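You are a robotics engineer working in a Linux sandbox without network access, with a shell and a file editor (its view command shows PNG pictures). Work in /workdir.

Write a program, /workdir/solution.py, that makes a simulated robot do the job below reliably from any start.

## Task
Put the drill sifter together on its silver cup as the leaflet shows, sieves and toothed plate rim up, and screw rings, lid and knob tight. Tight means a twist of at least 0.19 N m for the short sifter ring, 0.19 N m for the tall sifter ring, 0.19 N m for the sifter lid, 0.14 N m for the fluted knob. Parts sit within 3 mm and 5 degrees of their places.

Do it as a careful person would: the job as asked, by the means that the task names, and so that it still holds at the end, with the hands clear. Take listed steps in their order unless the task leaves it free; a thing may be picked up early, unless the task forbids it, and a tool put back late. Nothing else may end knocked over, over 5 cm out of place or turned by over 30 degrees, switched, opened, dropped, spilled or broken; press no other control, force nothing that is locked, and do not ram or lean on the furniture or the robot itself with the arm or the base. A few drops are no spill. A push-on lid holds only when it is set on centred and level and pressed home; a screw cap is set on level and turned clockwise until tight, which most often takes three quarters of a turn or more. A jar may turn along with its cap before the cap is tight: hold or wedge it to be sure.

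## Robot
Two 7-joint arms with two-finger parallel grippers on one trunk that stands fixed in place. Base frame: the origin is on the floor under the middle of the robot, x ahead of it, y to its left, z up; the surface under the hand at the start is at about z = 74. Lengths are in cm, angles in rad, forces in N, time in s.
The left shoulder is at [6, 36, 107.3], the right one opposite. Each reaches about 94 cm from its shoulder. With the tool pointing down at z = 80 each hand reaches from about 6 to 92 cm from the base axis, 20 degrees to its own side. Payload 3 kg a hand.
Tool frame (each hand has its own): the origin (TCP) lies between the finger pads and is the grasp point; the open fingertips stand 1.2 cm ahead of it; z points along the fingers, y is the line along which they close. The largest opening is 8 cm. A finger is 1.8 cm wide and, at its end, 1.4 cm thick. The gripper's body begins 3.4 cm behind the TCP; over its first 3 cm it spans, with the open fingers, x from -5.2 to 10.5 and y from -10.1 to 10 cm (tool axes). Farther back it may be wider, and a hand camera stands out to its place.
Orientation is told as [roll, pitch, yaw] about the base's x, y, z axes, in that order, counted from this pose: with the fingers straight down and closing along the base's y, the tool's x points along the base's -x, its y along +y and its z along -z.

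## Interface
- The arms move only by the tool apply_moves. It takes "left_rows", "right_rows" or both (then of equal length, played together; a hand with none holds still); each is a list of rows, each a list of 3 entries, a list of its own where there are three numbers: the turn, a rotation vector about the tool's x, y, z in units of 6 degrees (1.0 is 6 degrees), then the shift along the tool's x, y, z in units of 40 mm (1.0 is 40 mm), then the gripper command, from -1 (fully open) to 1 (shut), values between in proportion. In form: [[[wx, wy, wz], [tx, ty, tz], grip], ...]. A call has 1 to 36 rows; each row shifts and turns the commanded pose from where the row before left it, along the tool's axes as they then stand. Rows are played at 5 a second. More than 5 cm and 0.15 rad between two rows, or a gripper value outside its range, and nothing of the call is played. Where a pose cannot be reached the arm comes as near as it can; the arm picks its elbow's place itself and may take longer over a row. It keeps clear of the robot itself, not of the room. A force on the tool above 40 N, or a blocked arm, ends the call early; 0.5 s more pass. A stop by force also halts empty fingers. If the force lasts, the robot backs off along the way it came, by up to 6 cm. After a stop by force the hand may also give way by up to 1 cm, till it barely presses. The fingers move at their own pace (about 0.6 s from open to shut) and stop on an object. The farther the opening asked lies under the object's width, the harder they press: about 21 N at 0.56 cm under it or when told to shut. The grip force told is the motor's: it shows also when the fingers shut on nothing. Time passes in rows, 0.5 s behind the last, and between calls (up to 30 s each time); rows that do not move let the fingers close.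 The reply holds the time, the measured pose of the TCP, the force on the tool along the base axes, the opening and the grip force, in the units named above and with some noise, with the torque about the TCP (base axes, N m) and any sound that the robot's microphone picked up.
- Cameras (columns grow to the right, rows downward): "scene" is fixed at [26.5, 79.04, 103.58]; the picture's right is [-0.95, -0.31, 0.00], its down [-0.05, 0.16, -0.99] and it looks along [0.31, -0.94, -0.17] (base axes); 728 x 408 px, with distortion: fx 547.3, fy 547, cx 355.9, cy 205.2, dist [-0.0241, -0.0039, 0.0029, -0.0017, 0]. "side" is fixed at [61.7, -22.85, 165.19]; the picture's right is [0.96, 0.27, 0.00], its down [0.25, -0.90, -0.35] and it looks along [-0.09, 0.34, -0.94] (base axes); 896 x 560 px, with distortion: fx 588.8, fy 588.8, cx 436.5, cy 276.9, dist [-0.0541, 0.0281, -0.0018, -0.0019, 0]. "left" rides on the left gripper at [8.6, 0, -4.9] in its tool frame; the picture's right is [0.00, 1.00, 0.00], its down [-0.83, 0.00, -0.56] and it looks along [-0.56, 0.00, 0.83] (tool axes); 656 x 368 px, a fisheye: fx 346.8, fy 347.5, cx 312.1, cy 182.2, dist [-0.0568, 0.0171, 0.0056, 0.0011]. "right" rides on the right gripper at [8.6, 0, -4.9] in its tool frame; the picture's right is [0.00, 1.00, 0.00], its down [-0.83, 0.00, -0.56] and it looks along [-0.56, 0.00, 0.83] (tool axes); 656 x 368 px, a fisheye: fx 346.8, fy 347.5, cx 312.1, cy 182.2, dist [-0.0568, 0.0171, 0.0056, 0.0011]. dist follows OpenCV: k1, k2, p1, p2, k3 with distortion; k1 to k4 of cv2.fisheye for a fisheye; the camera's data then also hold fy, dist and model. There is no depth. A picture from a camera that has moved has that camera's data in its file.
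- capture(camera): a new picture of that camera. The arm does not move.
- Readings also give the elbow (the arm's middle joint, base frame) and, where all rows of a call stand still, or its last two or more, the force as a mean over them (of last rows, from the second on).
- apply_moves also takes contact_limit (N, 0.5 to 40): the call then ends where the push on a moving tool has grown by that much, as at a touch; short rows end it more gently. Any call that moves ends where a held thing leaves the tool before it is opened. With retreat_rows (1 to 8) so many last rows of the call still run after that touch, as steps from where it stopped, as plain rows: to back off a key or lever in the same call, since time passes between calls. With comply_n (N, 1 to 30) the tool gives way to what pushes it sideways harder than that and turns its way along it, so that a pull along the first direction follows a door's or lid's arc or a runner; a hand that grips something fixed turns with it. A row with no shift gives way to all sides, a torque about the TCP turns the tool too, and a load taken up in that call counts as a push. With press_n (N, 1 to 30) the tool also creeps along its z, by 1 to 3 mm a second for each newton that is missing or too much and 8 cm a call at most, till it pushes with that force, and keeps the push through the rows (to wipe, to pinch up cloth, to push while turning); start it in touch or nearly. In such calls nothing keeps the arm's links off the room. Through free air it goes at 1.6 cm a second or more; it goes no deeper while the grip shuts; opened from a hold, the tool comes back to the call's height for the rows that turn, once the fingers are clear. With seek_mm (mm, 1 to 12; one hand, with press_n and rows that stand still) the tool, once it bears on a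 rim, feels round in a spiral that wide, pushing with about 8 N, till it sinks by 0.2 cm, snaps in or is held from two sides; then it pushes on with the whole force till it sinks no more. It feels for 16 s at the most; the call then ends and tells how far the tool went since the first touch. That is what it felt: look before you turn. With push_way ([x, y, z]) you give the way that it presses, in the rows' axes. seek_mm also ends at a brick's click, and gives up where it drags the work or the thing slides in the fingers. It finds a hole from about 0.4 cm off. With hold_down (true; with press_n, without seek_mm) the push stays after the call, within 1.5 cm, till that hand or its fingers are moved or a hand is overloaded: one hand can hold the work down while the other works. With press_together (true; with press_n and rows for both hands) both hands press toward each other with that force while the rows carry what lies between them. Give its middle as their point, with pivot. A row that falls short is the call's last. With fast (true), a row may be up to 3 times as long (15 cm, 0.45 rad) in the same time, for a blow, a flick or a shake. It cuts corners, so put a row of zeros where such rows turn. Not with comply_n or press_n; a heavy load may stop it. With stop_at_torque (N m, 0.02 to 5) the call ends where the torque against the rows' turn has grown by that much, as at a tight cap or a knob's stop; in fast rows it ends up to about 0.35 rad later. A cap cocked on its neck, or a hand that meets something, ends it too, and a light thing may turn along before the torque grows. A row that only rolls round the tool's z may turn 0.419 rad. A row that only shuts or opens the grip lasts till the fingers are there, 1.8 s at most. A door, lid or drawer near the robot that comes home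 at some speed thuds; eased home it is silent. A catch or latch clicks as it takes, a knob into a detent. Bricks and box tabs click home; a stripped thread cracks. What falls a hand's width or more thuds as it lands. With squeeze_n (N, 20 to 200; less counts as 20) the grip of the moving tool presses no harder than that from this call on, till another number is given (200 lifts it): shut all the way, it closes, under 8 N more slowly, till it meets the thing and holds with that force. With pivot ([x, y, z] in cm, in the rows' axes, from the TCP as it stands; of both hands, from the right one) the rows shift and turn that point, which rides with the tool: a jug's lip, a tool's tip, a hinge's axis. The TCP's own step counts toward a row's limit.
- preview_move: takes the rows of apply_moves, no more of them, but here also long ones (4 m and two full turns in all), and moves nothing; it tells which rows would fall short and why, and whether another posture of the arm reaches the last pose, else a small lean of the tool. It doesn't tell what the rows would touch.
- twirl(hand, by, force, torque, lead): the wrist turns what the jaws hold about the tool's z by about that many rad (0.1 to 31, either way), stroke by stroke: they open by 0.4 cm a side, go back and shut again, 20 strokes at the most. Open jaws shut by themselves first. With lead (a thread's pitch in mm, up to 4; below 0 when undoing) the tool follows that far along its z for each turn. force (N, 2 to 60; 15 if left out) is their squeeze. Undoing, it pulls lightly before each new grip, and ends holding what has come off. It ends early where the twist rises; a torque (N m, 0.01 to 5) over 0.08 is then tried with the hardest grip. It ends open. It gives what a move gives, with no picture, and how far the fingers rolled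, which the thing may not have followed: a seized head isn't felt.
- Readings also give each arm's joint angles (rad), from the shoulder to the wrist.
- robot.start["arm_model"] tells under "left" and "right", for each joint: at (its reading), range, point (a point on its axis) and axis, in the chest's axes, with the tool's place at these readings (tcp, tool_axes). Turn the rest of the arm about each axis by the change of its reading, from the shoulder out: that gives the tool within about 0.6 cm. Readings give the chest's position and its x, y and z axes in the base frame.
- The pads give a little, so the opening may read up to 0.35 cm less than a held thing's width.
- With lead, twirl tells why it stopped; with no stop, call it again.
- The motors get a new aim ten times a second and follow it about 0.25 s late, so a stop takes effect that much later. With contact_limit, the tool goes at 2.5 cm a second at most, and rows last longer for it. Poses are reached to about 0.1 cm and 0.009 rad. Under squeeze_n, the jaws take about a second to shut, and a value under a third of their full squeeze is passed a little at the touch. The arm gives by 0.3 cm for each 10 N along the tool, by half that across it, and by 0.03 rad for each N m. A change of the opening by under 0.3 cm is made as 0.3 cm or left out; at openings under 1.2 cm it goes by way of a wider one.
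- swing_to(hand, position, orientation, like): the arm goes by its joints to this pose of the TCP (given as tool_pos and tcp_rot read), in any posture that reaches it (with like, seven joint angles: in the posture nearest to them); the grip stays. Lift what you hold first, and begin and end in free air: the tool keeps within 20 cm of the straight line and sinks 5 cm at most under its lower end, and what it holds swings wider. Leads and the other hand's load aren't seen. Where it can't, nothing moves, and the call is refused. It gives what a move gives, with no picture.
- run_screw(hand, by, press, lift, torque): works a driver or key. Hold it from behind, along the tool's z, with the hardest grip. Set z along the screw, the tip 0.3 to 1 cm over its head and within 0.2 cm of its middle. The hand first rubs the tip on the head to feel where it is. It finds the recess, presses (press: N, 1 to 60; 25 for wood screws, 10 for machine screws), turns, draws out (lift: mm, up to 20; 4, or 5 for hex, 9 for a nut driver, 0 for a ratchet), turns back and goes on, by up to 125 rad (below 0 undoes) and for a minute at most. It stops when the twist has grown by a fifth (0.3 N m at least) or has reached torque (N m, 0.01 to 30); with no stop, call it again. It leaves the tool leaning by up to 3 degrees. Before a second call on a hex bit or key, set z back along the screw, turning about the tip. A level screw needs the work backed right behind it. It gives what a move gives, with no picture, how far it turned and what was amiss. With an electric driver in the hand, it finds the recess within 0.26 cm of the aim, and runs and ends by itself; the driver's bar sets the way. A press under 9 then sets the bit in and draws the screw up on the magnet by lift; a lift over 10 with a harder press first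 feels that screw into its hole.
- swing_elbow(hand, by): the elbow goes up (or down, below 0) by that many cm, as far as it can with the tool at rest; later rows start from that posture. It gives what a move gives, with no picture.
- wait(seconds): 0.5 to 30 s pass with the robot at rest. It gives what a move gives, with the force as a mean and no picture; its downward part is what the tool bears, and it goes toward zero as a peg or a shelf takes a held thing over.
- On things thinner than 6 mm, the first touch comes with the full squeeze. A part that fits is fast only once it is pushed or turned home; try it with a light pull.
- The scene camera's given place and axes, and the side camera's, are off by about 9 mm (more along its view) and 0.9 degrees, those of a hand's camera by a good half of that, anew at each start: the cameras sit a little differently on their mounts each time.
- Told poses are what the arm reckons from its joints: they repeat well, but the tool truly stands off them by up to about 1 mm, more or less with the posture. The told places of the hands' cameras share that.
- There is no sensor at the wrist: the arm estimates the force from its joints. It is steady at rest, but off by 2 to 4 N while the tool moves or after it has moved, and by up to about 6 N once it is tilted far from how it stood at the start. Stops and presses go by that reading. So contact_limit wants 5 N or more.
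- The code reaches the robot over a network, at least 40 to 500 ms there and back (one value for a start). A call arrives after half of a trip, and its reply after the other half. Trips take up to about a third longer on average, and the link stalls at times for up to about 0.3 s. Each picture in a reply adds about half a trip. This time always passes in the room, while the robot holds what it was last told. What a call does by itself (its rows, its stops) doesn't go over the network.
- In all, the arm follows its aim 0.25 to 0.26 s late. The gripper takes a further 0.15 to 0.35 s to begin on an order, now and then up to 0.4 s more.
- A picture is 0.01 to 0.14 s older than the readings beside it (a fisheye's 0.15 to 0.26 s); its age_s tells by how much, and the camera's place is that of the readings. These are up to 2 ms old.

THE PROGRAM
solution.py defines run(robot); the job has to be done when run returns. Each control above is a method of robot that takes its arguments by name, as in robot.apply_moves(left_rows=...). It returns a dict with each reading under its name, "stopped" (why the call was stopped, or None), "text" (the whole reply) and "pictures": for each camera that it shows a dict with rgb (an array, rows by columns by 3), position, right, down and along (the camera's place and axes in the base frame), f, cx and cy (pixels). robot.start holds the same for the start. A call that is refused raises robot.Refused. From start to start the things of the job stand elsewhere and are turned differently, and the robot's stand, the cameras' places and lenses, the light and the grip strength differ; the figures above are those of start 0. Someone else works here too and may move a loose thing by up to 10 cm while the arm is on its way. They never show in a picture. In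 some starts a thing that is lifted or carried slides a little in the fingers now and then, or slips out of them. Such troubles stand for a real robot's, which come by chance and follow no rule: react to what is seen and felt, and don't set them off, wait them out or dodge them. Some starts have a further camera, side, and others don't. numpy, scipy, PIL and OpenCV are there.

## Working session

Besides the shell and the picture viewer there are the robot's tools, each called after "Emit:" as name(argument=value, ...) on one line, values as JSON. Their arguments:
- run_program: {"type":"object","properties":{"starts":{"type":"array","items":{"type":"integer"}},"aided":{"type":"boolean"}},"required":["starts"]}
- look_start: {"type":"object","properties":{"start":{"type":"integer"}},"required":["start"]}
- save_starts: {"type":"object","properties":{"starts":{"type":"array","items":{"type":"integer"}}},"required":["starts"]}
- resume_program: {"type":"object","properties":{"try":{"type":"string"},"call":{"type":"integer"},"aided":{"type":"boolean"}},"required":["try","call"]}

Start 0 reads:
time: 0.0
left_tool_pos: [50.93, 30.09, 106.37]
left_tcp_rot: [-0.004, -0.002, 0.005]
left_wrist_force: [0.0, 0.0, 0.0]
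left_moment: [0.0, 0.0, 0.0]
left_width: 7.99
left_grasp_force: 0.0
left_joint angles: [0.049, -0.276, 0.079, 2.391, 0.028, 1.023, 0.113]
left_elbow: [5.29, 35.42, 139.89]
right_tool_pos: [47.91, -7.79, 102.25]
right_tcp_rot: [0.0, 0.0, 0.0]
right_wrist_force: [0.0, 0.0, 0.0]
right_moment: [0.0, 0.0, 0.0]
right_width: 7.99
right_grasp_force: 0.1
right_joint angles: [0.511, -0.07, 0.08, 2.283, 0.007, 0.927, 0.588]
right_elbow: [10.89, -32.5, 139.41]
chest position: [-0.01, 0.01, 107.3]
chest axes: [[1.0, -0.0002, 0.0], [0.0002, 1.0, 0.0], [0.0, 0.0, 1.0]]
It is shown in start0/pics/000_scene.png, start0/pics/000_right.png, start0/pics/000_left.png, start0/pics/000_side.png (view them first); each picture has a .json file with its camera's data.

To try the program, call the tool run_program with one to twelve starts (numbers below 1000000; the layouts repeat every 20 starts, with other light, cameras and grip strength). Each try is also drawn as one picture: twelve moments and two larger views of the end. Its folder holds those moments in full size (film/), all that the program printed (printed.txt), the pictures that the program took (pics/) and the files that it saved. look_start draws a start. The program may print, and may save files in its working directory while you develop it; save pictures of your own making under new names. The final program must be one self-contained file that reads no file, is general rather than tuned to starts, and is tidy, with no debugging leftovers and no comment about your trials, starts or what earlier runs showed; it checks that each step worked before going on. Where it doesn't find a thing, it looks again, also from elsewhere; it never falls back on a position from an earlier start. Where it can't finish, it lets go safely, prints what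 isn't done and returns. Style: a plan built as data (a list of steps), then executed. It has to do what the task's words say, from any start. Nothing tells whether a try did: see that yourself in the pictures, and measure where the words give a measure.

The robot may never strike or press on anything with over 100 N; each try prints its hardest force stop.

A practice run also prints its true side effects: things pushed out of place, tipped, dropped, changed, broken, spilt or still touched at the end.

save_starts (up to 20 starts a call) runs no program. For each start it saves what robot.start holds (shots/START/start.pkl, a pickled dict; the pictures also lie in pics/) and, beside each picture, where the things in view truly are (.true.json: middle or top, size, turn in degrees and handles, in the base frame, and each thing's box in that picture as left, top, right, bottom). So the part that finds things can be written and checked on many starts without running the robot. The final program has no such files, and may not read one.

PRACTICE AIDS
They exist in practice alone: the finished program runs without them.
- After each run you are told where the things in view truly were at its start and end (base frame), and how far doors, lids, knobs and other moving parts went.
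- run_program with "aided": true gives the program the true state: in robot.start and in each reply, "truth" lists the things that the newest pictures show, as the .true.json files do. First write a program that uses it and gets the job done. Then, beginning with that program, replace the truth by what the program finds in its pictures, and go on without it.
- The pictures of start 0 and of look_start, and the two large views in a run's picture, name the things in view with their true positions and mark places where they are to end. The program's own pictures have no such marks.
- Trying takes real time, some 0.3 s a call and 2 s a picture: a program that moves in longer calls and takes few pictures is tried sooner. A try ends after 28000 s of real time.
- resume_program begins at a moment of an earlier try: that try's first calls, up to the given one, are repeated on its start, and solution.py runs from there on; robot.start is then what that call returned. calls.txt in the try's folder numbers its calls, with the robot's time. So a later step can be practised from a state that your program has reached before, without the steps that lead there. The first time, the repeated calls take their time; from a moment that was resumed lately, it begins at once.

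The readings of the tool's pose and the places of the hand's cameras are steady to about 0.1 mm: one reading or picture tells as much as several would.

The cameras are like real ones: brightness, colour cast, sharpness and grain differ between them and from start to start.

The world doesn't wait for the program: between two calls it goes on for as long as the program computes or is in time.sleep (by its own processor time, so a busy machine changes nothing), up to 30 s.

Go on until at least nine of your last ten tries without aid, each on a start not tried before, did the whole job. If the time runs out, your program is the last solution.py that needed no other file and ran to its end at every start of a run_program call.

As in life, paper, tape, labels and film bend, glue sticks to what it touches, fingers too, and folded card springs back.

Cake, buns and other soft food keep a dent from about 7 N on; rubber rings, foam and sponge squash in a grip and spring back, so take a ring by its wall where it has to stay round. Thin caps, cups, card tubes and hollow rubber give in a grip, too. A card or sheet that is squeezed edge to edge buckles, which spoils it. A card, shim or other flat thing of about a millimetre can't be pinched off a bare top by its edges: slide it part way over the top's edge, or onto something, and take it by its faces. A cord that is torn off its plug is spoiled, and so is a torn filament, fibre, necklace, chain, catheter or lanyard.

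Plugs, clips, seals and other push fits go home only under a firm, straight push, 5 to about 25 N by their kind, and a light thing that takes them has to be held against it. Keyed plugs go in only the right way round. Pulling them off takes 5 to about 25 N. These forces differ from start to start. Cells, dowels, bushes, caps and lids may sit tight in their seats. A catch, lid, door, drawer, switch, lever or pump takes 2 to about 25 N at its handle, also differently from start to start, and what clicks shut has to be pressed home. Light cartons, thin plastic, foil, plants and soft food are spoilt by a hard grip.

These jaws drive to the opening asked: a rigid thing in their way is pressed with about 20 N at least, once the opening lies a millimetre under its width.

```bash
cd /workdir; ls -laR . | head -60; nproc; free -g; python3 -c "import cv2, numpy, scipy; print(cv2.__version__, numpy.__version__, scipy.__version__)"
```

```text
.:
total 16
drwxr-xr-x  4 agent agent 4096 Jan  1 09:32 .
drwxr-xr-x 22 root  root  4096 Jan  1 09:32 ..
drwxr-xr-x  2 agent agent 4096 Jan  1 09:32 pics
drwxr-xr-x  3 agent agent 4096 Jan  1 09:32 start0

./pics:
total 8
drwxr-xr-x 2 agent agent 4096 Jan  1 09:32 .
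drwxr-xr-x 4 agent agent 4096 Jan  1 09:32 ..

./start0:
total 12
drwxr-xr-x 3 agent agent 4096 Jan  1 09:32 .
drwxr-xr-x 4 agent agent 4096 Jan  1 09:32 ..
drwxr-xr-x 2 agent agent 4096 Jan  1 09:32 pics

./start0/pics:
total 1664
drwxr-xr-x 2 agent agent   4096 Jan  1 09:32 .
drwxr-xr-x 3 agent agent   4096 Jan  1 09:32 ..
-rw-r--r-- 1 agent agent    269 Jan  1  1970 000_left.json
-rw-r--r-- 1 agent agent 343289 Jan  1  1970 000_left.png
-rw-r--r-- 1 agent agent    271 Jan  1  1970 000_right.json
-rw-r--r-- 1 agent agent 304571 Jan  1  1970 000_right.png
-rw-r--r-- 1 agent agent    276 Jan  1  1970 000_scene.json
-rw-r--r-- 1 agent agent 351982 Jan  1  1970 000_scene.png
-rw-r--r-- 1 agent agent    274 Jan  1  1970 000_side.json
-rw-r--r-- 1 agent agent 674602 Jan  1  1970 000_side.png
2
               total        used        free      shared  buff/cache   available
Mem:               3           0           3           0           0           3
Swap:              0           0           0
4.12.0 2.3.5 1.16.1
```

View /workdir/start0/pics/000_scene.png

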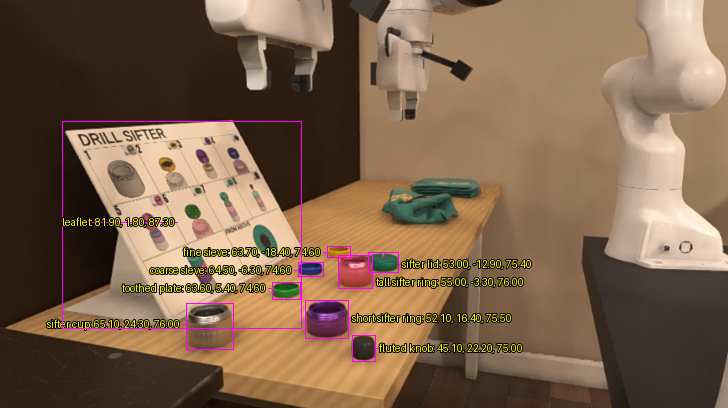

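View /workdir/start0/pics/000_right.png

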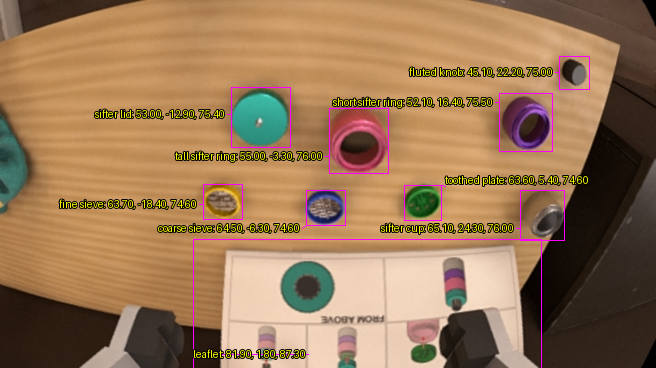

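View /workdir/start0/pics/000_left.png

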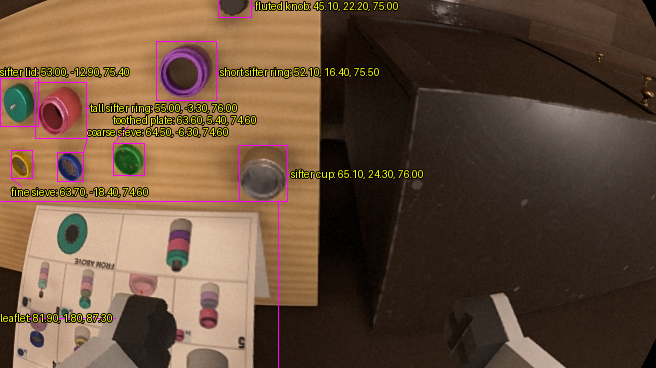

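View /workdir/start0/pics/000_side.png

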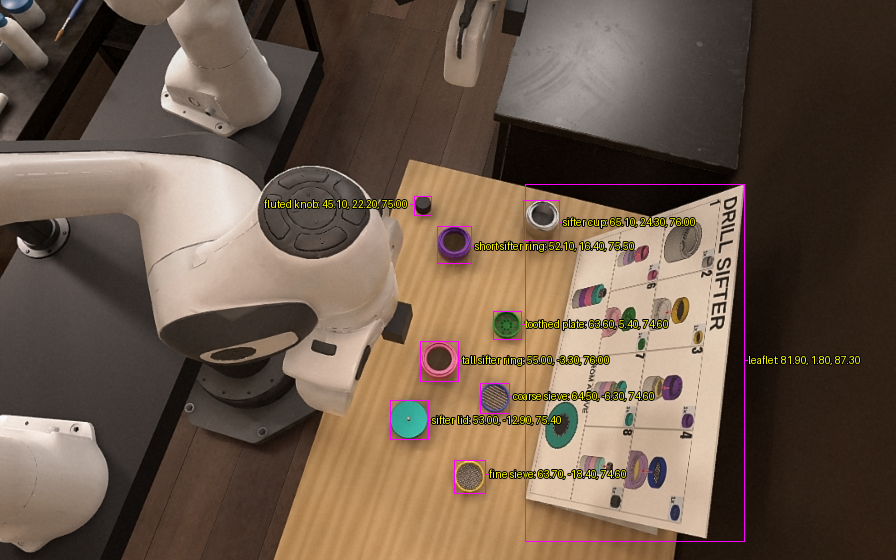

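Emit:
save_starts(starts=[0,1,2,3,4,5,6,7,8,9,10,11,12,13,14,15,16,17,18,19])

```text
shots/0: start.pkl, pics/000_scene.true.json, pics/000_right.true.json, pics/000_left.true.json, pics/000_side.true.json
shots/1: start.pkl, pics/000_scene.true.json, pics/000_right.true.json, pics/000_left.true.json, pics/000_side.true.json
shots/2: start.pkl, pics/000_scene.true.json, pics/000_right.true.json, pics/000_left.true.json, pics/000_side.true.json
shots/3: start.pkl, pics/000_scene.true.json, pics/000_right.true.json, pics/000_left.true.json, pics/000_side.true.json
shots/4: start.pkl, pics/000_scene.true.json, pics/000_right.true.json, pics/000_left.true.json, pics/000_side.true.json
shots/5: start.pkl, pics/000_scene.true.json, pics/000_right.true.json, pics/000_left.true.json, pics/000_side.true.json
shots/6: start.pkl, pics/000_scene.true.json, pics/000_right.true.json, pics/000_left.true.json, pics/000_side.true.json
shots/7: start.pkl, pics/000_scene.true.json, pics/000_right.true.json, pics/000_left.true.json, pics/000_side.true.json
shots/8: start.pkl, pics/000_scene.true.json, pics/000_right.true.json, pics/000_left.true.json, pics/000_side.true.json
shots/9: start.pkl, pics/000_scene.true.json, pics/000_right.true.json, pics/000_left.true.json, pics/000_side.true.json
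shots/10: start.pkl, pics/000_scene.true.json, pics/000_right.true.json, pics/000_left.true.json, pics/000_side.true.json
shots/11: start.pkl, pics/000_scene.true.json, pics/000_right.true.json, pics/000_left.true.json, pics/000_side.true.json
shots/12: start.pkl, pics/000_scene.true.json, pics/000_right.true.json, pics/000_left.true.json, pics/000_side.true.json
shots/13: start.pkl, pics/000_scene.true.json, pics/000_right.true.json, pics/000_left.true.json, pics/000_side.true.json
shots/14: start.pkl, pics/000_scene.true.json, pics/000_right.true.json, pics/000_left.true.json, pics/000_side.true.json
shots/15: start.pkl, pics/000_scene.true.json, pics/000_right.true.json, pics/000_left.true.json, pics/000_side.true.json
shots/16: start.pkl, pics/000_scene.true.json, pics/000_right.true.json, pics/000_left.true.json, pics/000_side.true.json
shots/17: start.pkl, pics/000_scene.true.json, pics/000_right.true.json, pics/000_left.true.json, pics/000_side.true.json
shots/18: start.pkl, pics/000_scene.true.json, pics/000_right.true.json, pics/000_left.true.json, pics/000_side.true.json
shots/19: start.pkl, pics/000_scene.true.json, pics/000_right.true.json, pics/000_left.true.json, pics/000_side.true.json
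```

```bash
cd /workdir; cat start0/pics/*.json; echo; ls -R shots | head -40; pip list 2>/dev/null
```

```text
{"position": [42.24, 30.07, 111.2], "right": [-0.0045, 1.0, -0.0033], "down": [0.8259, 0.0056, 0.5637], "along": [0.5637, -0.0002, -0.826], "f": 346.8, "cx": 312.1, "cy": 182.2, "fy": 347.5, "dist": [-0.0568, 0.0171, 0.0056, 0.0011], "model": "fisheye", "age_s": 0.191}{"position": [39.21, -7.69, 107.23], "right": [0.0008, 1.0, -0.0001], "down": [0.8269, -0.0007, 0.5624], "along": [0.5624, -0.0006, -0.8269], "f": 346.8, "cx": 312.1, "cy": 182.2, "fy": 347.5, "dist": [-0.0568, 0.0171, 0.0056, 0.0011], "model": "fisheye", "age_s": 0.182}{"position": [26.5, 79.04, 103.58], "right": [-0.9495, -0.3137, 0.0], "down": [-0.0532, 0.1609, -0.9855], "along": [0.3092, -0.9358, -0.1695], "f": 547.3, "cx": 355.9, "cy": 205.2, "fy": 547.0, "dist": [-0.0241, -0.0039, 0.0029, -0.0017, 0], "model": "radial", "age_s": 0.067}{"position": [61.7, -22.85, 165.19], "right": [0.9634, 0.268, 0.0], "down": [0.2506, -0.9009, -0.3543], "along": [-0.0949, 0.3413, -0.9351], "f": 588.8, "cx": 436.5, "cy": 276.9, "fy": 588.8, "dist": [-0.0541, 0.0281, -0.0018, -0.0019, 0], "model": "radial", "age_s": 0.081}
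shots:
0
1
10
11
12
13
14
15
16
17
18
19
2
3
4
5
6
7
8
9

shots/0:
pics
start.pkl

shots/0/pics:
000_left.json
000_left.png
000_left.true.json
000_right.json
000_right.png
000_right.true.json
000_scene.json
000_scene.png
000_scene.true.json
000_side.json
000_side.png
000_side.true.json
```

```bash
cd /workdir; cat shots/0/pics/000_side.true.json; echo; python3 -c "
import pickle
d=pickle.load(open('shots/0/start.pkl','rb'))
for k,v in d.items():
    if k=='pictures':
        for c,p in v.items(): print(c,{a:(b.shape if a=='rgb' else b) for a,b in p.items()})
    else: print(k,':',v)
"
```

```text
{"time_s": 0.0, "things": [{"name": "sifter cup", "centre": [65.1, 24.3, 76.0], "size": [5.6, 5.6, 4.1], "yaw": -107.0, "tilt": 0, "foot_top_z": [74.0, 78.1], "box": [523, 200, 559, 240]}, {"name": "fine sieve", "centre": [63.7, -18.4, 74.6], "size": [4.4, 4.4, 1.2], "yaw": -90.0, "tilt": 0, "foot_top_z": [74.0, 75.2], "box": [454, 460, 485, 493]}, {"name": "coarse sieve", "centre": [64.5, -6.3, 74.6], "size": [4.4, 4.4, 1.2], "yaw": 76.0, "tilt": 0, "foot_top_z": [74.0, 75.2], "box": [480, 383, 509, 413]}, {"name": "toothed plate", "centre": [63.6, 5.4, 74.6], "size": [4.4, 4.4, 1.2], "yaw": -98.0, "tilt": 0, "foot_top_z": [74.0, 75.2], "box": [493, 311, 521, 339]}, {"name": "short sifter ring", "centre": [52.1, 16.4, 75.5], "size": [5.6, 5.6, 3.1], "yaw": -169.0, "tilt": 0, "foot_top_z": [74.0, 77.1], "box": [437, 226, 471, 263]}, {"name": "tall sifter ring", "centre": [55.0, -3.3, 76.0], "size": [5.6, 5.6, 4.1], "yaw": 52.0, "tilt": 0, "foot_top_z": [74.0, 78.1], "box": [420, 341, 458, 381]}, {"name": "sifter lid", "centre": [53.0, -12.9, 75.4], "size": [5.6, 5.6, 2.8], "yaw": -62.0, "tilt": 0, "foot_top_z": [74.0, 76.8], "box": [390, 400, 428, 439]}, {"name": "fluted knob",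 "centre": [45.1, 22.2, 75.0], "size": [2.8, 2.8, 2.0], "yaw": 129.0, "tilt": 0, "foot_top_z": [74.0, 76.0], "box": [414, 196, 431, 215]}, {"name": "leaflet", "centre": [81.9, 1.8, 87.3], "size": [42.0, 19.3, 26.5], "yaw": -90.0, "tilt": 0, "foot_top_z": [74.0, 100.5], "box": [525, 184, 744, 541]}]}
stopped : None
text : time: 0.0
left_tool_pos: [50.93, 30.09, 106.37]
left_tcp_rot: [-0.004, -0.002, 0.005]
left_wrist_force: [0.0, 0.0, 0.0]
left_moment: [0.0, 0.0, 0.0]
left_width: 7.99
left_grasp_force: 0.0
left_joint angles: [0.049, -0.276, 0.079, 2.391, 0.028, 1.023, 0.113]
left_elbow: [5.29, 35.42, 139.89]
right_tool_pos: [47.91, -7.79, 102.25]
right_tcp_rot: [0.0, 0.0, 0.0]
right_wrist_force: [0.0, 0.0, 0.0]
right_moment: [0.0, 0.0, 0.0]
right_width: 7.99
right_grasp_force: 0.1
right_joint angles: [0.511, -0.07, 0.08, 2.283, 0.007, 0.927, 0.588]
right_elbow: [10.89, -32.5, 139.41]
chest position: [-0.01, 0.01, 107.3]
chest axes: [[1.0, -0.0002, 0.0], [0.0002, 1.0, 0.0], [0.0, 0.0, 1.0]]
time : 0.0
left_tool_pos : [50.93, 30.09, 106.37]
left_tcp_rot : [-0.004, -0.002, 0.005]
left_wrist_force : [0.0, 0.0, 0.0]
left_moment : [0.0, 0.0, 0.0]
left_width : 7.99
left_grasp_force : 0.0
left_joint angles : [0.049, -0.276, 0.079, 2.391, 0.028, 1.023, 0.113]
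left_elbow : [5.29, 35.42, 139.89]
right_tool_pos : [47.91, -7.79, 102.25]
right_tcp_rot : [0.0, 0.0, 0.0]
right_wrist_force : [0.0, 0.0, 0.0]
right_moment : [0.0, 0.0, 0.0]
right_width : 7.99
right_grasp_force : 0.1
right_joint angles : [0.511, -0.07, 0.08, 2.283, 0.007, 0.927, 0.588]
right_elbow : [10.89, -32.5, 139.41]
chest position : [-0.01, 0.01, 107.3]
chest axes : [[1.0, -0.0002, 0.0], [0.0002, 1.0, 0.0], [0.0, 0.0, 1.0]]
scene {'position': array([ 26.5 ,  79.04, 103.58]), 'right': array([-0.9495, -0.3137,  0.    ]), 'down': array([-0.0532,  0.1609, -0.9855]), 'along': array([ 0.3092, -0.9358, -0.1695]), 'f': 547.3, 'cx': 355.9, 'cy': 205.2, 'fy': 547.0, 'dist': array([-0.0241, -0.0039,  0.0029, -0.0017,  0.    ]), 'model': 'radial', 'age_s': 0.067, 'rgb': (408, 728, 3)}
right {'position': array([ 39.21,  -7.69, 107.23]), 'right': array([ 8.e-04,  1.e+00, -1.e-04]), 'down': array([ 8.269e-01, -7.000e-04,  5.624e-01]), 'along': array([ 5.624e-01, -6.000e-04, -8.269e-01]), 'f': 346.8, 'cx': 312.1, 'cy': 182.2, 'fy': 347.5, 'dist': array([-0.0568,  0.0171,  0.0056,  0.0011]), 'model': 'fisheye', 'age_s': 0.182, 'rgb': (368, 656, 3)}
left {'position': array([ 42.24,  30.07, 111.2 ]), 'right': array([-0.0045,  1.    , -0.0033]), 'down': array([0.8259, 0.0056, 0.5637]), 'along': array([ 5.637e-01, -2.000e-04, -8.260e-01]), 'f': 346.8, 'cx': 312.1, 'cy': 182.2, 'fy': 347.5, 'dist': array([-0.0568,  0.0171,  0.0056,  0.0011]), 'model': 'fisheye', 'age_s': 0.191, 'rgb': (368, 656, 3)}
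side {'position': array([ 61.7 , -22.85, 165.19]), 'right': array([0.9634, 0.268 , 0.    ]), 'down': array([ 0.2506, -0.9009, -0.3543]), 'along': array([-0.0949,  0.3413, -0.9351]), 'f': 588.8, 'cx': 436.5, 'cy': 276.9, 'fy': 588.8, 'dist': array([-0.0541,  0.0281, -0.0018, -0.0019,  0.    ]), 'model': 'radial', 'age_s': 0.081, 'rgb': (560, 896, 3)}
arm_model : {'left': {'at': [0.04817, -0.27524, 0.07767, 2.39128, 0.0281, 1.02276, 0.1131], 'range': [[-2.86234, 2.86234], [-1.72788, 1.72788], [-2.86234, 2.86234], [0.10472, 3.03687], [-2.86234, 2.86234], [-0.57596, 3.12414], [-3.64774, 2.07694]], 'point': [[6.0, 36.0, 0.0], [6.0, 36.0, 0.0], [-2.58, 36.41, 30.41], [5.3, 35.39, 32.65], [42.15, 31.11, 19.76], [42.15, 31.11, 19.76], [50.92, 30.13, 9.08]], 'axis': [[0.0, 0.0, -1.0], [0.0481, 0.9988, 0.0], [0.2715, -0.0131, -0.9623], [0.1226, 0.9922, 0.0211], [-0.8495, 0.0939, 0.5191], [0.1081, 0.9941, -0.0029], [-0.0019, 0.0031, 1.0]], 'slides': [False, False, False, False, False, False, False], 'tcp': [50.94, 30.1, -0.92], 'tool_axes': [[-1.0, -0.0047, -0.0019], [-0.0047, 1.0, -0.0032], [0.0019, -0.0031, -1.0]]}, 'right': {'at': [0.51103, -0.06946, 0.08098, 2.28359, 0.00681, 0.92729, 0.58818], 'range': [[-2.86234, 2.86234], [-1.72788, 1.72788], [-2.86234, 2.86234], [0.10472, 3.03687], [-2.86234, 2.86234], [-0.57596, 3.12414], [-3.64774, 2.07694]], 'point': [[6.0, -36.0, 0.0], [6.0, -36.0, 0.0], [4.09, -37.07, 31.52], [10.91, -32.48, 32.09], [40.57, -12.66, 15.66], [40.57, -12.66, 15.66], [47.89, -7.78, 4.96]], 'axis': [[0.0, 0.0, 1.0], [-0.489, 0.8723, 0.0], [-0.0606, -0.034, 0.9976], [-0.5579, 0.8299, -0.0056], [0.6658, 0.4435, -0.6], [-0.5545, 0.8322, -0.0002], [0.0002, -0.0001, -1.0]], 'slides': [False, False, False, False, False, False, False], 'tcp': [47.9, -7.78, -5.04],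 'tool_axes': [[-1.0, 0.0004, -0.0002], [0.0004, 1.0, -0.0001], [0.0002, -0.0001, -1.0]]}}
```

```bash
cd /workdir; python3 -c "
import json,glob,pickle
for s in range(20):
    T={}
    for f in glob.glob(f'shots/{s}/pics/*.true.json'):
        d=json.load(open(f))
        for t in (d if isinstance(d,list) else d.get('things',d)):
            T[t['name']]=t
    d=pickle.load(open(f'shots/{s}/start.pkl','rb'))
    print(s, d['left_tool_pos'], d['right_tool_pos'], d['chest position'], list(d['pictures']))
    for n,t in sorted(T.items()): print('   ',{k:v for k,v in t.items() if k!='box'})
" | head -70
```

```text
0 [50.93, 30.09, 106.37] [47.91, -7.79, 102.25] [-0.01, 0.01, 107.3] ['scene', 'right', 'left', 'side']
    {'name': 'coarse sieve', 'centre': [64.5, -6.3, 74.6], 'size': [4.4, 4.4, 1.2], 'yaw': 76.0, 'tilt': 0, 'foot_top_z': [74.0, 75.2]}
    {'name': 'fine sieve', 'centre': [63.7, -18.4, 74.6], 'size': [4.4, 4.4, 1.2], 'yaw': -90.0, 'tilt': 0, 'foot_top_z': [74.0, 75.2]}
    {'name': 'fluted knob', 'centre': [45.1, 22.2, 75.0], 'size': [2.8, 2.8, 2.0], 'yaw': 129.0, 'tilt': 0, 'foot_top_z': [74.0, 76.0]}
    {'name': 'leaflet', 'centre': [81.9, 1.8, 87.3], 'size': [42.0, 19.3, 26.5], 'yaw': -90.0, 'tilt': 0, 'foot_top_z': [74.0, 100.5]}
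    {'name': 'short sifter ring', 'centre': [52.1, 16.4, 75.5], 'size': [5.6, 5.6, 3.1], 'yaw': -169.0, 'tilt': 0, 'foot_top_z': [74.0, 77.1]}
    {'name': 'sifter cup', 'centre': [65.1, 24.3, 76.0], 'size': [5.6, 5.6, 4.1], 'yaw': -107.0, 'tilt': 0, 'foot_top_z': [74.0, 78.1]}
    {'name': 'sifter lid', 'centre': [53.0, -12.9, 75.4], 'size': [5.6, 5.6, 2.8], 'yaw': -62.0, 'tilt': 0, 'foot_top_z': [74.0, 76.8]}
    {'name': 'tall sifter ring', 'centre': [55.0, -3.3, 76.0], 'size': [5.6, 5.6, 4.1], 'yaw': 52.0, 'tilt': 0, 'foot_top_z': [74.0, 78.1]}
    {'name': 'toothed plate', 'centre': [63.6, 5.4, 74.6], 'size': [4.4, 4.4, 1.2], 'yaw': -98.0, 'tilt': 0, 'foot_top_z': [74.0, 75.2]}
1 [57.17, 24.55, 100.05] [50.73, -29.34, 99.14] [0.0, 0.01, 107.32] ['scene', 'right', 'left', 'side']
    {'name': 'coarse sieve', 'centre': [45.9, 10.3, 74.6], 'size': [4.4, 4.4, 1.2], 'yaw': -174.0, 'tilt': 0, 'foot_top_z': [74.0, 75.2]}
    {'name': 'fine sieve', 'centre': [51.0, -24.5, 74.6], 'size': [4.4, 4.4, 1.2], 'yaw': -57.0, 'tilt': 0, 'foot_top_z': [74.0, 75.2]}
    {'name': 'fluted knob', 'centre': [39.8, -1.7, 75.0], 'size': [2.8, 2.8, 2.0], 'yaw': -82.0, 'tilt': 0, 'foot_top_z': [74.0, 76.0]}
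    {'name': 'leaflet', 'centre': [70.4, -1.9, 87.3], 'size': [42.0, 19.3, 26.5], 'yaw': -92.0, 'tilt': 0, 'foot_top_z': [74.0, 100.5]}
    {'name': 'short sifter ring', 'centre': [50.8, -4.9, 75.5], 'size': [5.6, 5.6, 3.1], 'yaw': -179.0, 'tilt': 0, 'foot_top_z': [74.0, 77.1]}
    {'name': 'sifter cup', 'centre': [53.7, 4.1, 76.0], 'size': [5.6, 5.6, 4.1], 'yaw': -106.0, 'tilt': 0, 'foot_top_z': [74.0, 78.1]}
    {'name': 'sifter lid', 'centre': [32.8, -28.0, 75.4], 'size': [5.6, 5.6, 2.8], 'yaw': 25.0, 'tilt': 0, 'foot_top_z': [74.0, 76.8]}
    {'name': 'tall sifter ring', 'centre': [50.1, 20.4, 76.0], 'size': [5.6, 5.6, 4.1], 'yaw': -79.0, 'tilt': 0, 'foot_top_z': [74.0, 78.1]}
    {'name': 'teal t-shirt', 'centre': [47.6, -61.0, 76.4], 'corners': [[57.1, -67.8, 74.2], [48.3, -48.8, 76.7], [38.5, -51.9, 75.2], [45.4, -71.4, 75.1]], 'top_z': 80.8, 'own_corners': [[46.9, -58.0, 74.1], [45.7, -60.2, 74.1], [49.9, -65.9, 74.1], [39.6, -59.4, 74.7]], 'lies_open': 0.23, 'neck': [53.7, -60.9, 75.0]}
    {'name': 'toothed plate', 'centre': [35.6, 18.6, 74.6], 'size': [4.4, 4.4, 1.2], 'yaw': 25.0, 'tilt': 0, 'foot_top_z': [74.0, 75.2]}
2 [54.4, 25.38, 103.91] [53.67, -21.11, 103.11] [0.02, -0.01, 107.3] ['scene', 'right', 'left', 'side']
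    {'name': 'coarse sieve', 'centre': [67.4, 21.8, 74.6], 'size': [4.4, 4.4, 1.2], 'yaw': 120.0, 'tilt': 0, 'foot_top_z': [74.0, 75.2]}
    {'name': 'fine sieve', 'centre': [51.1, 33.9, 74.6], 'size': [4.4, 4.4, 1.2], 'yaw': -72.0, 'tilt': 0, 'foot_top_z': [74.0, 75.2]}
    {'name': 'fluted knob', 'centre': [59.0, 36.4, 75.0], 'size': [2.8, 2.8, 2.0], 'yaw': -97.0, 'tilt': 0, 'foot_top_z': [74.0, 76.0]}
    {'name': 'leaflet', 'centre': [82.1, 18.7, 87.3], 'size': [42.0, 19.3, 26.5], 'yaw': -90.0, 'tilt': 0, 'foot_top_z': [74.0, 100.5]}
    {'name': 'short sifter ring', 'centre': [60.2, -7.4, 75.5], 'size': [5.6, 5.6, 3.1], 'yaw': 26.0, 'tilt': 0, 'foot_top_z': [74.0, 77.1]}
    {'name': 'sifter cup', 'centre': [50.1, 8.7, 76.0], 'size': [5.6, 5.6, 4.1], 'yaw': 88.0, 'tilt': 0, 'foot_top_z': [74.0, 78.1]}
    {'name': 'sifter lid', 'centre': [64.1, 3.8, 75.4], 'size': [5.6, 5.6, 2.8], 'yaw': 167.0, 'tilt': 0, 'foot_top_z': [74.0, 76.8]}
    {'name': 'tall sifter ring', 'centre': [58.2, 25.4, 76.0], 'size': [5.6, 5.6, 4.1], 'yaw': 93.0, 'tilt': 0, 'foot_top_z': [74.0, 78.1]}
    {'name': 'teal t-shirt', 'centre': [57.6, -46.0, 76.4], 'corners': [[67.1, -52.8, 74.2], [58.3, -33.8, 76.7], [48.5, -36.9, 75.2], [55.4, -56.4, 75.1]], 'top_z': 80.8, 'own_corners': [[56.9, -43.0, 74.1], [55.7, -45.2, 74.1], [59.9, -50.9, 74.1], [49.6, -44.4, 74.7]], 'lies_open': 0.23, 'neck': [63.7, -45.9, 75.0]}
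    {'name': 'toothed plate', 'centre': [52.7, 17.6, 74.6], 'size': [4.4, 4.4, 1.2], 'yaw': -137.0, 'tilt': 0, 'foot_top_z': [74.0, 75.2]}
3 [53.07, 40.68, 104.11] [61.56, -18.58, 99.4] [-0.01, 0.0, 107.29] ['scene', 'right', 'left', 'side']
    {'name': 'coarse sieve', 'centre': [53.9, 6.9, 74.6], 'size': [4.4, 4.4, 1.2], 'yaw': -67.0, 'tilt': 0, 'foot_top_z': [74.0, 75.2]}
    {'name': 'fine sieve', 'centre': [70.8, 9.6, 74.6], 'size': [4.4, 4.4, 1.2], 'yaw': 32.0, 'tilt': 0, 'foot_top_z': [74.0, 75.2]}
    {'name': 'fluted knob', 'centre': [59.0, 25.1, 75.0], 'size': [2.8, 2.8, 2.0], 'yaw': -23.0, 'tilt': 0, 'foot_top_z': [74.0, 76.0]}
    {'name': 'leaflet', 'centre': [87.3, 9.8, 87.3], 'size': [42.0, 19.3, 26.5], 'yaw': -90.0, 'tilt': 0, 'foot_top_z': [74.0, 100.5]}
    {'name': 'short sifter ring', 'centre': [65.4, -12.7, 75.5], 'size': [5.6, 5.6, 3.1], 'yaw': -138.0, 'tilt': 0, 'foot_top_z': [74.0, 77.1]}
    {'name': 'sifter cup', 'centre': [68.5, 18.1, 76.0], 'size': [5.6, 5.6, 4.1], 'yaw': -172.0, 'tilt': 0, 'foot_top_z': [74.0, 78.1]}
    {'name': 'sifter lid', 'centre': [51.2, 23.7, 75.4], 'size': [5.6, 5.6, 2.8], 'yaw': -107.0, 'tilt': 0, 'foot_top_z': [74.0, 76.8]}
    {'name': 'tall sifter ring', 'centre': [72.8, 36.8, 76.0], 'size': [5.6, 5.6, 4.1], 'yaw': 118.0, 'tilt': 0, 'foot_top_z': [74.0, 78.1]}
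    {'name': 'teal t-shirt', 'centre': [62.6, -46.0, 76.4], 'corners': [[72.1, -52.8, 74.2], [63.3, -33.8, 76.7], [53.5, -36.9, 75.2], [60.4, -56.4, 75.1]], 'top_z': 80.8, 'own_corners': [[61.9, -43.0, 74.1], [60.7, -45.2, 74.1], [64.9, -50.9, 74.1], [54.6, -44.4, 74.7]], 'lies_open': 0.23, 'neck': [68.7, -45.9, 75.0]}
    {'name': 'toothed plate', 'centre': [54.4, 36.4, 74.6], 'size': [4.4, 4.4, 1.2], 'yaw': 83.0, 'tilt': 0, 'foot_top_z': [74.0, 75.2]}
4 [56.28, 22.0, 108.33] [51.23, -28.33, 104.81] [-0.01, -0.01, 107.3] ['scene', 'right', 'left', 'side']
    {'name': 'coarse sieve', 'centre': [66.8, 16.8, 74.6], 'size': [4.4, 4.4, 1.2], 'yaw': -126.0, 'tilt': 0, 'foot_top_z': [74.0, 75.2]}
    {'name': 'fine sieve', 'centre': [52.6, 13.6, 74.6], 'size': [4.4, 4.4, 1.2], 'yaw': 153.0, 'tilt': 0, 'foot_top_z': [74.0, 75.2]}
    {'name': 'fluted knob', 'centre': [59.0, 8.2, 75.0], 'size': [2.8, 2.8, 2.0], 'yaw': 75.0, 'tilt': 0, 'foot_top_z': [74.0, 76.0]}
    {'name': 'leaflet', 'centre': [85.1, 6.2, 87.3], 'size': [42.0, 19.3, 26.5], 'yaw': -91.0, 'tilt': 0, 'foot_top_z': [74.0, 100.5]}
    {'name': 'short sifter ring', 'centre': [52.4, -4.4, 75.5], 'size': [5.6, 5.6, 3.1], 'yaw': 83.0, 'tilt': 0, 'foot_top_z': [74.0, 77.1]}
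    {'name': 'sifter cup', 'centre': [53.1, -18.4, 76.0], 'size': [5.6, 5.6, 4.1], 'yaw': -111.0, 'tilt': 0, 'foot_top_z': [74.0, 78.1]}
    {'name': 'sifter lid', 'centre': [62.1, -8.8, 75.4], 'size': [5.6, 5.6, 2.8], 'yaw': 5.0, 'tilt': 0, 'foot_top_z': [74.0, 76.8]}
    {'name': 'tall sifter ring', 'centre': [66.2, 25.4, 76.0], 'size': [5.6, 5.6, 4.1], 'yaw': 60.0, 'tilt': 0, 'foot_top_z': [74.0, 78.1]}
    {'name': 'teal t-shirt', 'centre': [62.6, -61.0, 76.4], 'corners': [[72.1, -67.8, 74.2], [63.3, -48.8, 76.7], [53.5, -51.9, 75.2], [60.4, -71.4, 75.1]], 'top_z': 80.8, 'own_corners': [[61.9, -58.0, 74.1], [60.7, -60.2, 74.1], [64.9, -65.9, 74.1], [54.6, -59.4, 74.7]], 'lies_open': 0.23, 'neck': [68.7, -60.9, 75.0]}
    {'name': 'toothed plate', 'centre': [67.2, 6.5, 74.6], 'size': [4.4, 4.4, 1.2], 'yaw': -106.0, 'tilt': 0, 'foot_top_z': [74.0, 75.2]}
5 [56.09, 15.39, 104.62] [52.77, -33.54, 104.76] [-0.02, -0.01, 107.3] ['scene', 'right', 'left', 'side']
    {'name': 'coarse sieve', 'centre': [45.0, -16.4, 74.6], 'size': [4.4, 4.4, 1.2], 'yaw': 63.0, 'tilt': 0, 'foot_top_z': [74.0, 75.2]}
    {'name': 'fine sieve', 'centre': [53.3, -3.4, 74.6], 'size': [4.4, 4.4, 1.2], 'yaw': 117.0, 'tilt': 0, 'foot_top_z': [74.0, 75.2]}
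    {'name': 'fluted knob', 'centre': [39.5, 2.7, 75.0], 'size': [2.8, 2.8, 2.0], 'yaw': -51.0, 'tilt': 0, 'foot_top_z': [74.0, 76.0]}
    {'name': 'leaflet', 'centre': [76.3, 8.0, 87.3], 'size': [42.0, 19.3, 26.5], 'yaw': -88.0, 'tilt': 0, 'foot_top_z': [74.0, 100.5]}
    {'name': 'short sifter ring', 'centre': [39.5, -4.8, 75.5], 'size': [5.6, 5.6, 3.1], 'yaw': 74.0, 'tilt': 0, 'foot_top_z': [74.0, 77.1]}
    {'name': 'sifter cup', 'centre': [53.9, 5.6, 76.0], 'size': [5.6, 5.6, 4.1], 'yaw': 112.0, 'tilt': 0, 'foot_top_z': [74.0, 78.1]}
    {'name': 'sifter lid', 'centre': [52.5, -24.3, 75.4], 'size': [5.6, 5.6, 2.8], 'yaw': 173.0, 'tilt': 0, 'foot_top_z': [74.0, 76.8]}
    {'name': 'tall sifter ring', 'centre': [44.0, 17.9, 76.0], 'size': [5.6, 5.6, 4.1], 'yaw': -143.0, 'tilt': 0, 'foot_top_z': [74.0, 78.1]}
    {'name': 'teal t-shirt', 'centre': [52.6, -61.0, 76.4], 'corners': [[62.1, -67.8, 74.2], [53.3, -48.8, 76.7], [43.5, -51.9, 75.2], [50.4, -71.4, 75.1]], 'top_z': 80.8, 'own_corners': [[51.9, -58.0, 74.1], [50.7, -60.2, 74.1], [54.9, -65.9, 74.1], [44.6, -59.4, 74.7]], 'lies_open': 0.23, 'neck': [58.7, -60.9, 75.0]}
    {'name': 'toothed plate', 'centre': [58.4, 19.6, 74.6], 'size': [4.4, 4.4, 1.2], 'yaw': -140.0, 'tilt': 0, 'foot_top_z': [74.0, 75.2]}
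6 [60.01, 26.01, 103.05] [54.95, -27.65, 103.55] [0.01, 0.0, 107.3] ['scene', 'right', 'left', 'side']
    {'name': 'coarse sieve', 'centre': [46.5, 12.0, 74.6], 'size': [4.4, 4.4, 1.2], 'yaw': -99.0, 'tilt': 0, 'foot_top_z': [74.0, 75.2]}
    {'name': 'fine sieve', 'centre': [49.7, -13.7, 74.6], 'size': [4.4, 4.4, 1.2], 'yaw': -48.0, 'tilt': 0, 'foot_top_z': [74.0, 75.2]}
    {'name': 'fluted knob', 'centre': [57.8, -12.8, 75.0], 'size': [2.8, 2.8, 2.0], 'yaw': 92.0, 'tilt': 0, 'foot_top_z': [74.0, 76.0]}
    {'name': 'leaflet', 'centre': [80.2, -6.6, 87.3], 'size': [42.0, 19.3, 26.5], 'yaw': -88.0, 'tilt': 0, 'foot_top_z': [74.0, 100.5]}Traceback (most recent call last):
  File "<string>", line 11, in <module>
    for n,t in sorted(T.items()): print('   ',{k:v for k,v in t.items() if k!='box'})
                                  ~~~~~^^^^^^^^^^^^^^^^^^^^^^^^^^^^^^^^^^^^^^^^^^^^^^
BrokenPipeError: [Errno 32] Broken pipe
```

```bash
cd /workdir; mkdir -p dev view; cat > dev/common.py <<'E'
import json,glob,pickle,numpy as np,cv2
def truth(s):
    T={}
    for f in glob.glob(f'/workdir/shots/{s}/pics/*.true.json'):
        for t in json.load(open(f))['things']: T[t['name']]=t
    return T
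def start(s): return pickle.load(open(f'/workdir/shots/{s}/start.pkl','rb'))
E
cd dev; python3 -c "
from common import *
for s in range(20):
    T=truth(s); d=start(s)
    print(s,' '.join(f\"{n.split()[0][:4]}{n.split()[-1][:3]}:{t['centre'][0]:.0f},{t['centre'][1]:.0f}\"+('' if t.get('tilt',0)==0 else f'T{t[\"tilt\"]}') for n,t in sorted(T.items())), T['leaflet']['yaw'], T['sifter cup']['foot_top_z'], T['sifter cup']['size'],len(d['pictures']))
ims=[cv2.resize(start(s)['pictures']['scene']['rgb'],(480,270),interpolation=cv2.INTER_AREA) for s in range(20)]
cv2.imwrite('../view/a.png',np.vstack([np.hstack(ims[i*4:i*4+4]) for i in range(5)])[...,::-1])
"
```

```text
0 coarsie:64,-6 finesie:64,-18 flutkno:45,22 leaflea:82,2 shorrin:52,16 siftcup:65,24 siftlid:53,-13 tallrin:55,-3 tootpla:64,5 -90.0 [74.0, 78.1] [5.6, 5.6, 4.1] 4
1 coarsie:46,10 finesie:51,-24 flutkno:40,-2 leaflea:70,-2 shorrin:51,-5 siftcup:54,4 siftlid:33,-28 tallrin:50,20 tealt-s:48,-61 tootpla:36,19 -92.0 [74.0, 78.1] [5.6, 5.6, 4.1] 4
2 coarsie:67,22 finesie:51,34 flutkno:59,36 leaflea:82,19 shorrin:60,-7 siftcup:50,9 siftlid:64,4 tallrin:58,25 tealt-s:58,-46 tootpla:53,18 -90.0 [74.0, 78.1] [5.6, 5.6, 4.1] 4
3 coarsie:54,7 finesie:71,10 flutkno:59,25 leaflea:87,10 shorrin:65,-13 siftcup:68,18 siftlid:51,24 tallrin:73,37 tealt-s:63,-46 tootpla:54,36 -90.0 [74.0, 78.1] [5.6, 5.6, 4.1] 4
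4 coarsie:67,17 finesie:53,14 flutkno:59,8 leaflea:85,6 shorrin:52,-4 siftcup:53,-18 siftlid:62,-9 tallrin:66,25 tealt-s:63,-61 tootpla:67,6 -91.0 [74.0, 78.1] [5.6, 5.6, 4.1] 4
5 coarsie:45,-16 finesie:53,-3 flutkno:40,3 leaflea:76,8 shorrin:40,-5 siftcup:54,6 siftlid:52,-24 tallrin:44,18 tealt-s:53,-61 tootpla:58,20 -88.0 [74.0, 78.1] [5.6, 5.6, 4.1] 4
6 coarsie:46,12 finesie:50,-14 flutkno:58,-13 leaflea:80,-7 shorrin:62,-4 siftcup:55,13 siftlid:46,-26 tallrin:49,3 tootpla:62,6 -88.0 [74.0, 78.1] [5.6, 5.6, 4.1] 4
7 coarsie:55,22 finesie:50,-15 flutkno:61,5 leaflea:77,5 shorrin:44,23 siftcup:43,6 siftlid:47,-5 tallrin:61,14 tootpla:55,31 -93.0 [74.0, 78.1] [5.6, 5.6, 4.1] 4
8 coarsie:37,32 finesie:39,14 flutkno:40,-14 leaflea:72,13 shorrin:40,5 siftcup:55,8 siftlid:48,-8 tallrin:50,34 tootpla:50,18 -90.0 [74.0, 78.1] [5.6, 5.6, 4.1] 4
9 coarsie:68,32 finesie:65,-6 flutkno:61,29 leaflea:86,15 shorrin:66,-20 siftcup:54,-4 siftlid:55,20 tallrin:69,18 tealt-s:63,-51 tootpla:59,9 -91.0 [74.0, 78.1] [5.6, 5.6, 4.1] 4Traceback (most recent call last):
  File "<string>", line 5, in <module>
    print(s,' '.join(f"{n.split()[0][:4]}{n.split()[-1][:3]}:{t['centre'][0]:.0f},{t['centre'][1]:.0f}"+('' if t.get('tilt',0)==0 else f'T{t["tilt"]}') for n,t in sorted(T.items())), T['leaflet']['yaw'], T['sifter cup']['foot_top_z'], T['sifter cup']['size'],len(d['pictures']))
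                                                                                                                                                                                       ~^^^^^^^^^^^
KeyError: 'leaflet'
```

View /workdir/view/a.png

```text
The path /workdir/view/a.png does not exist. Please provide a valid path.
```

```bash
cd /workdir/dev; python3 -c "
from common import *
for s in range(10,20):
    T=truth(s); d=start(s)
    print(s,' '.join(f\"{n.split()[0][:4]}{n.split()[-1][:3]}:{t['centre'][0]:.0f},{t['centre'][1]:.0f}\"+('' if t.get('tilt',0)==0 else f'T{t[\"tilt\"]}') for n,t in sorted(T.items())), T.get('leaflet',{}).get('yaw'), T['sifter cup']['foot_top_z'], T['sifter cup']['size'],len(d['pictures']))
ims=[cv2.resize(start(s)['pictures']['scene']['rgb'],(480,270),interpolation=cv2.INTER_AREA) for s in range(20)]
cv2.imwrite('../view/a.png',np.vstack([np.hstack(ims[i*4:i*4+4]) for i in range(5)])[...,::-1])
"
```

```text
10 coarsie:68,28 finesie:51,8 flutkno:54,-6 shorrin:64,-7 siftcup:60,15 siftlid:59,-20 tallrin:66,6 tootpla:50,29 None [74.0, 78.1] [5.6, 5.6, 4.1] 4
11 coarsie:57,22 finesie:55,-23 flutkno:47,9 leaflea:83,8 shorrin:62,1 siftcup:64,-8 siftlid:53,-5 tallrin:55,11 tealt-s:58,-61 tootpla:66,16 -89.0 [74.0, 78.1] [5.6, 5.6, 4.1] 4
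12 coarsie:71,21 finesie:64,-18 flutkno:64,18 leaflea:86,8 shorrin:51,7 siftcup:56,-5 siftlid:55,-25 tallrin:52,24 tealt-s:63,-56 tootpla:66,2 -90.0 [74.0, 78.1] [5.6, 5.6, 4.1] 4
13 coarsie:51,20 finesie:40,5 flutkno:48,14 leaflea:77,0 shorrin:62,11 siftcup:51,-17 siftlid:51,7 tallrin:60,21 tealt-s:53,-56 tootpla:40,14 -91.0 [74.0, 78.1] [5.6, 5.6, 4.1] 4
14 coarsie:65,-6 finesie:51,-4 flutkno:73,8 shorrin:62,2 siftcup:55,17 siftlid:59,-15 tallrin:73,23 tootpla:54,26 None [74.0, 78.1] [5.6, 5.6, 4.1] 4
15 coarsie:57,7 finesie:63,-14 flutkno:56,-6 leaflea:77,-1 shorrin:57,16 siftcup:64,-31 siftlid:56,-17 tallrin:62,25 tootpla:48,3 -90.0 [74.0, 78.1] [5.6, 5.6, 4.1] 4
16 coarsie:42,16 finesie:74,-24 flutkno:68,5 leaflea:82,3 shorrin:47,-7 siftcup:60,-16 siftlid:55,3 tallrin:52,16 tealt-s:58,-61 tootpla:62,12 -90.0 [74.0, 78.1] [5.6, 5.6, 4.1] 4
17 coarsie:63,38 finesie:64,-18 flutkno:70,-3 leaflea:86,13 shorrin:54,-2 siftcup:68,19 siftlid:59,22 tallrin:64,30 tootpla:63,6 -97.0 [74.0, 78.1] [5.6, 5.6, 4.1] 4
18 coarsie:63,-7 finesie:64,-22 flutkno:64,6 leaflea:80,-10 shorrin:46,17 siftcup:55,-5 siftlid:52,-32 tallrin:66,20 tealt-s:58,-61 tootpla:45,4 -92.0 [74.0, 78.1] [5.6, 5.6, 4.1] 4
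19 coarsie:68,11 finesie:66,2 flutkno:60,17 leaflea:87,13 shorrin:53,33 siftcup:57,-5 siftlid:52,5 tallrin:67,20 tealt-s:63,-51 tootpla:69,30 -90.0 [74.0, 78.1] [5.6, 5.6, 4.1] 4
```

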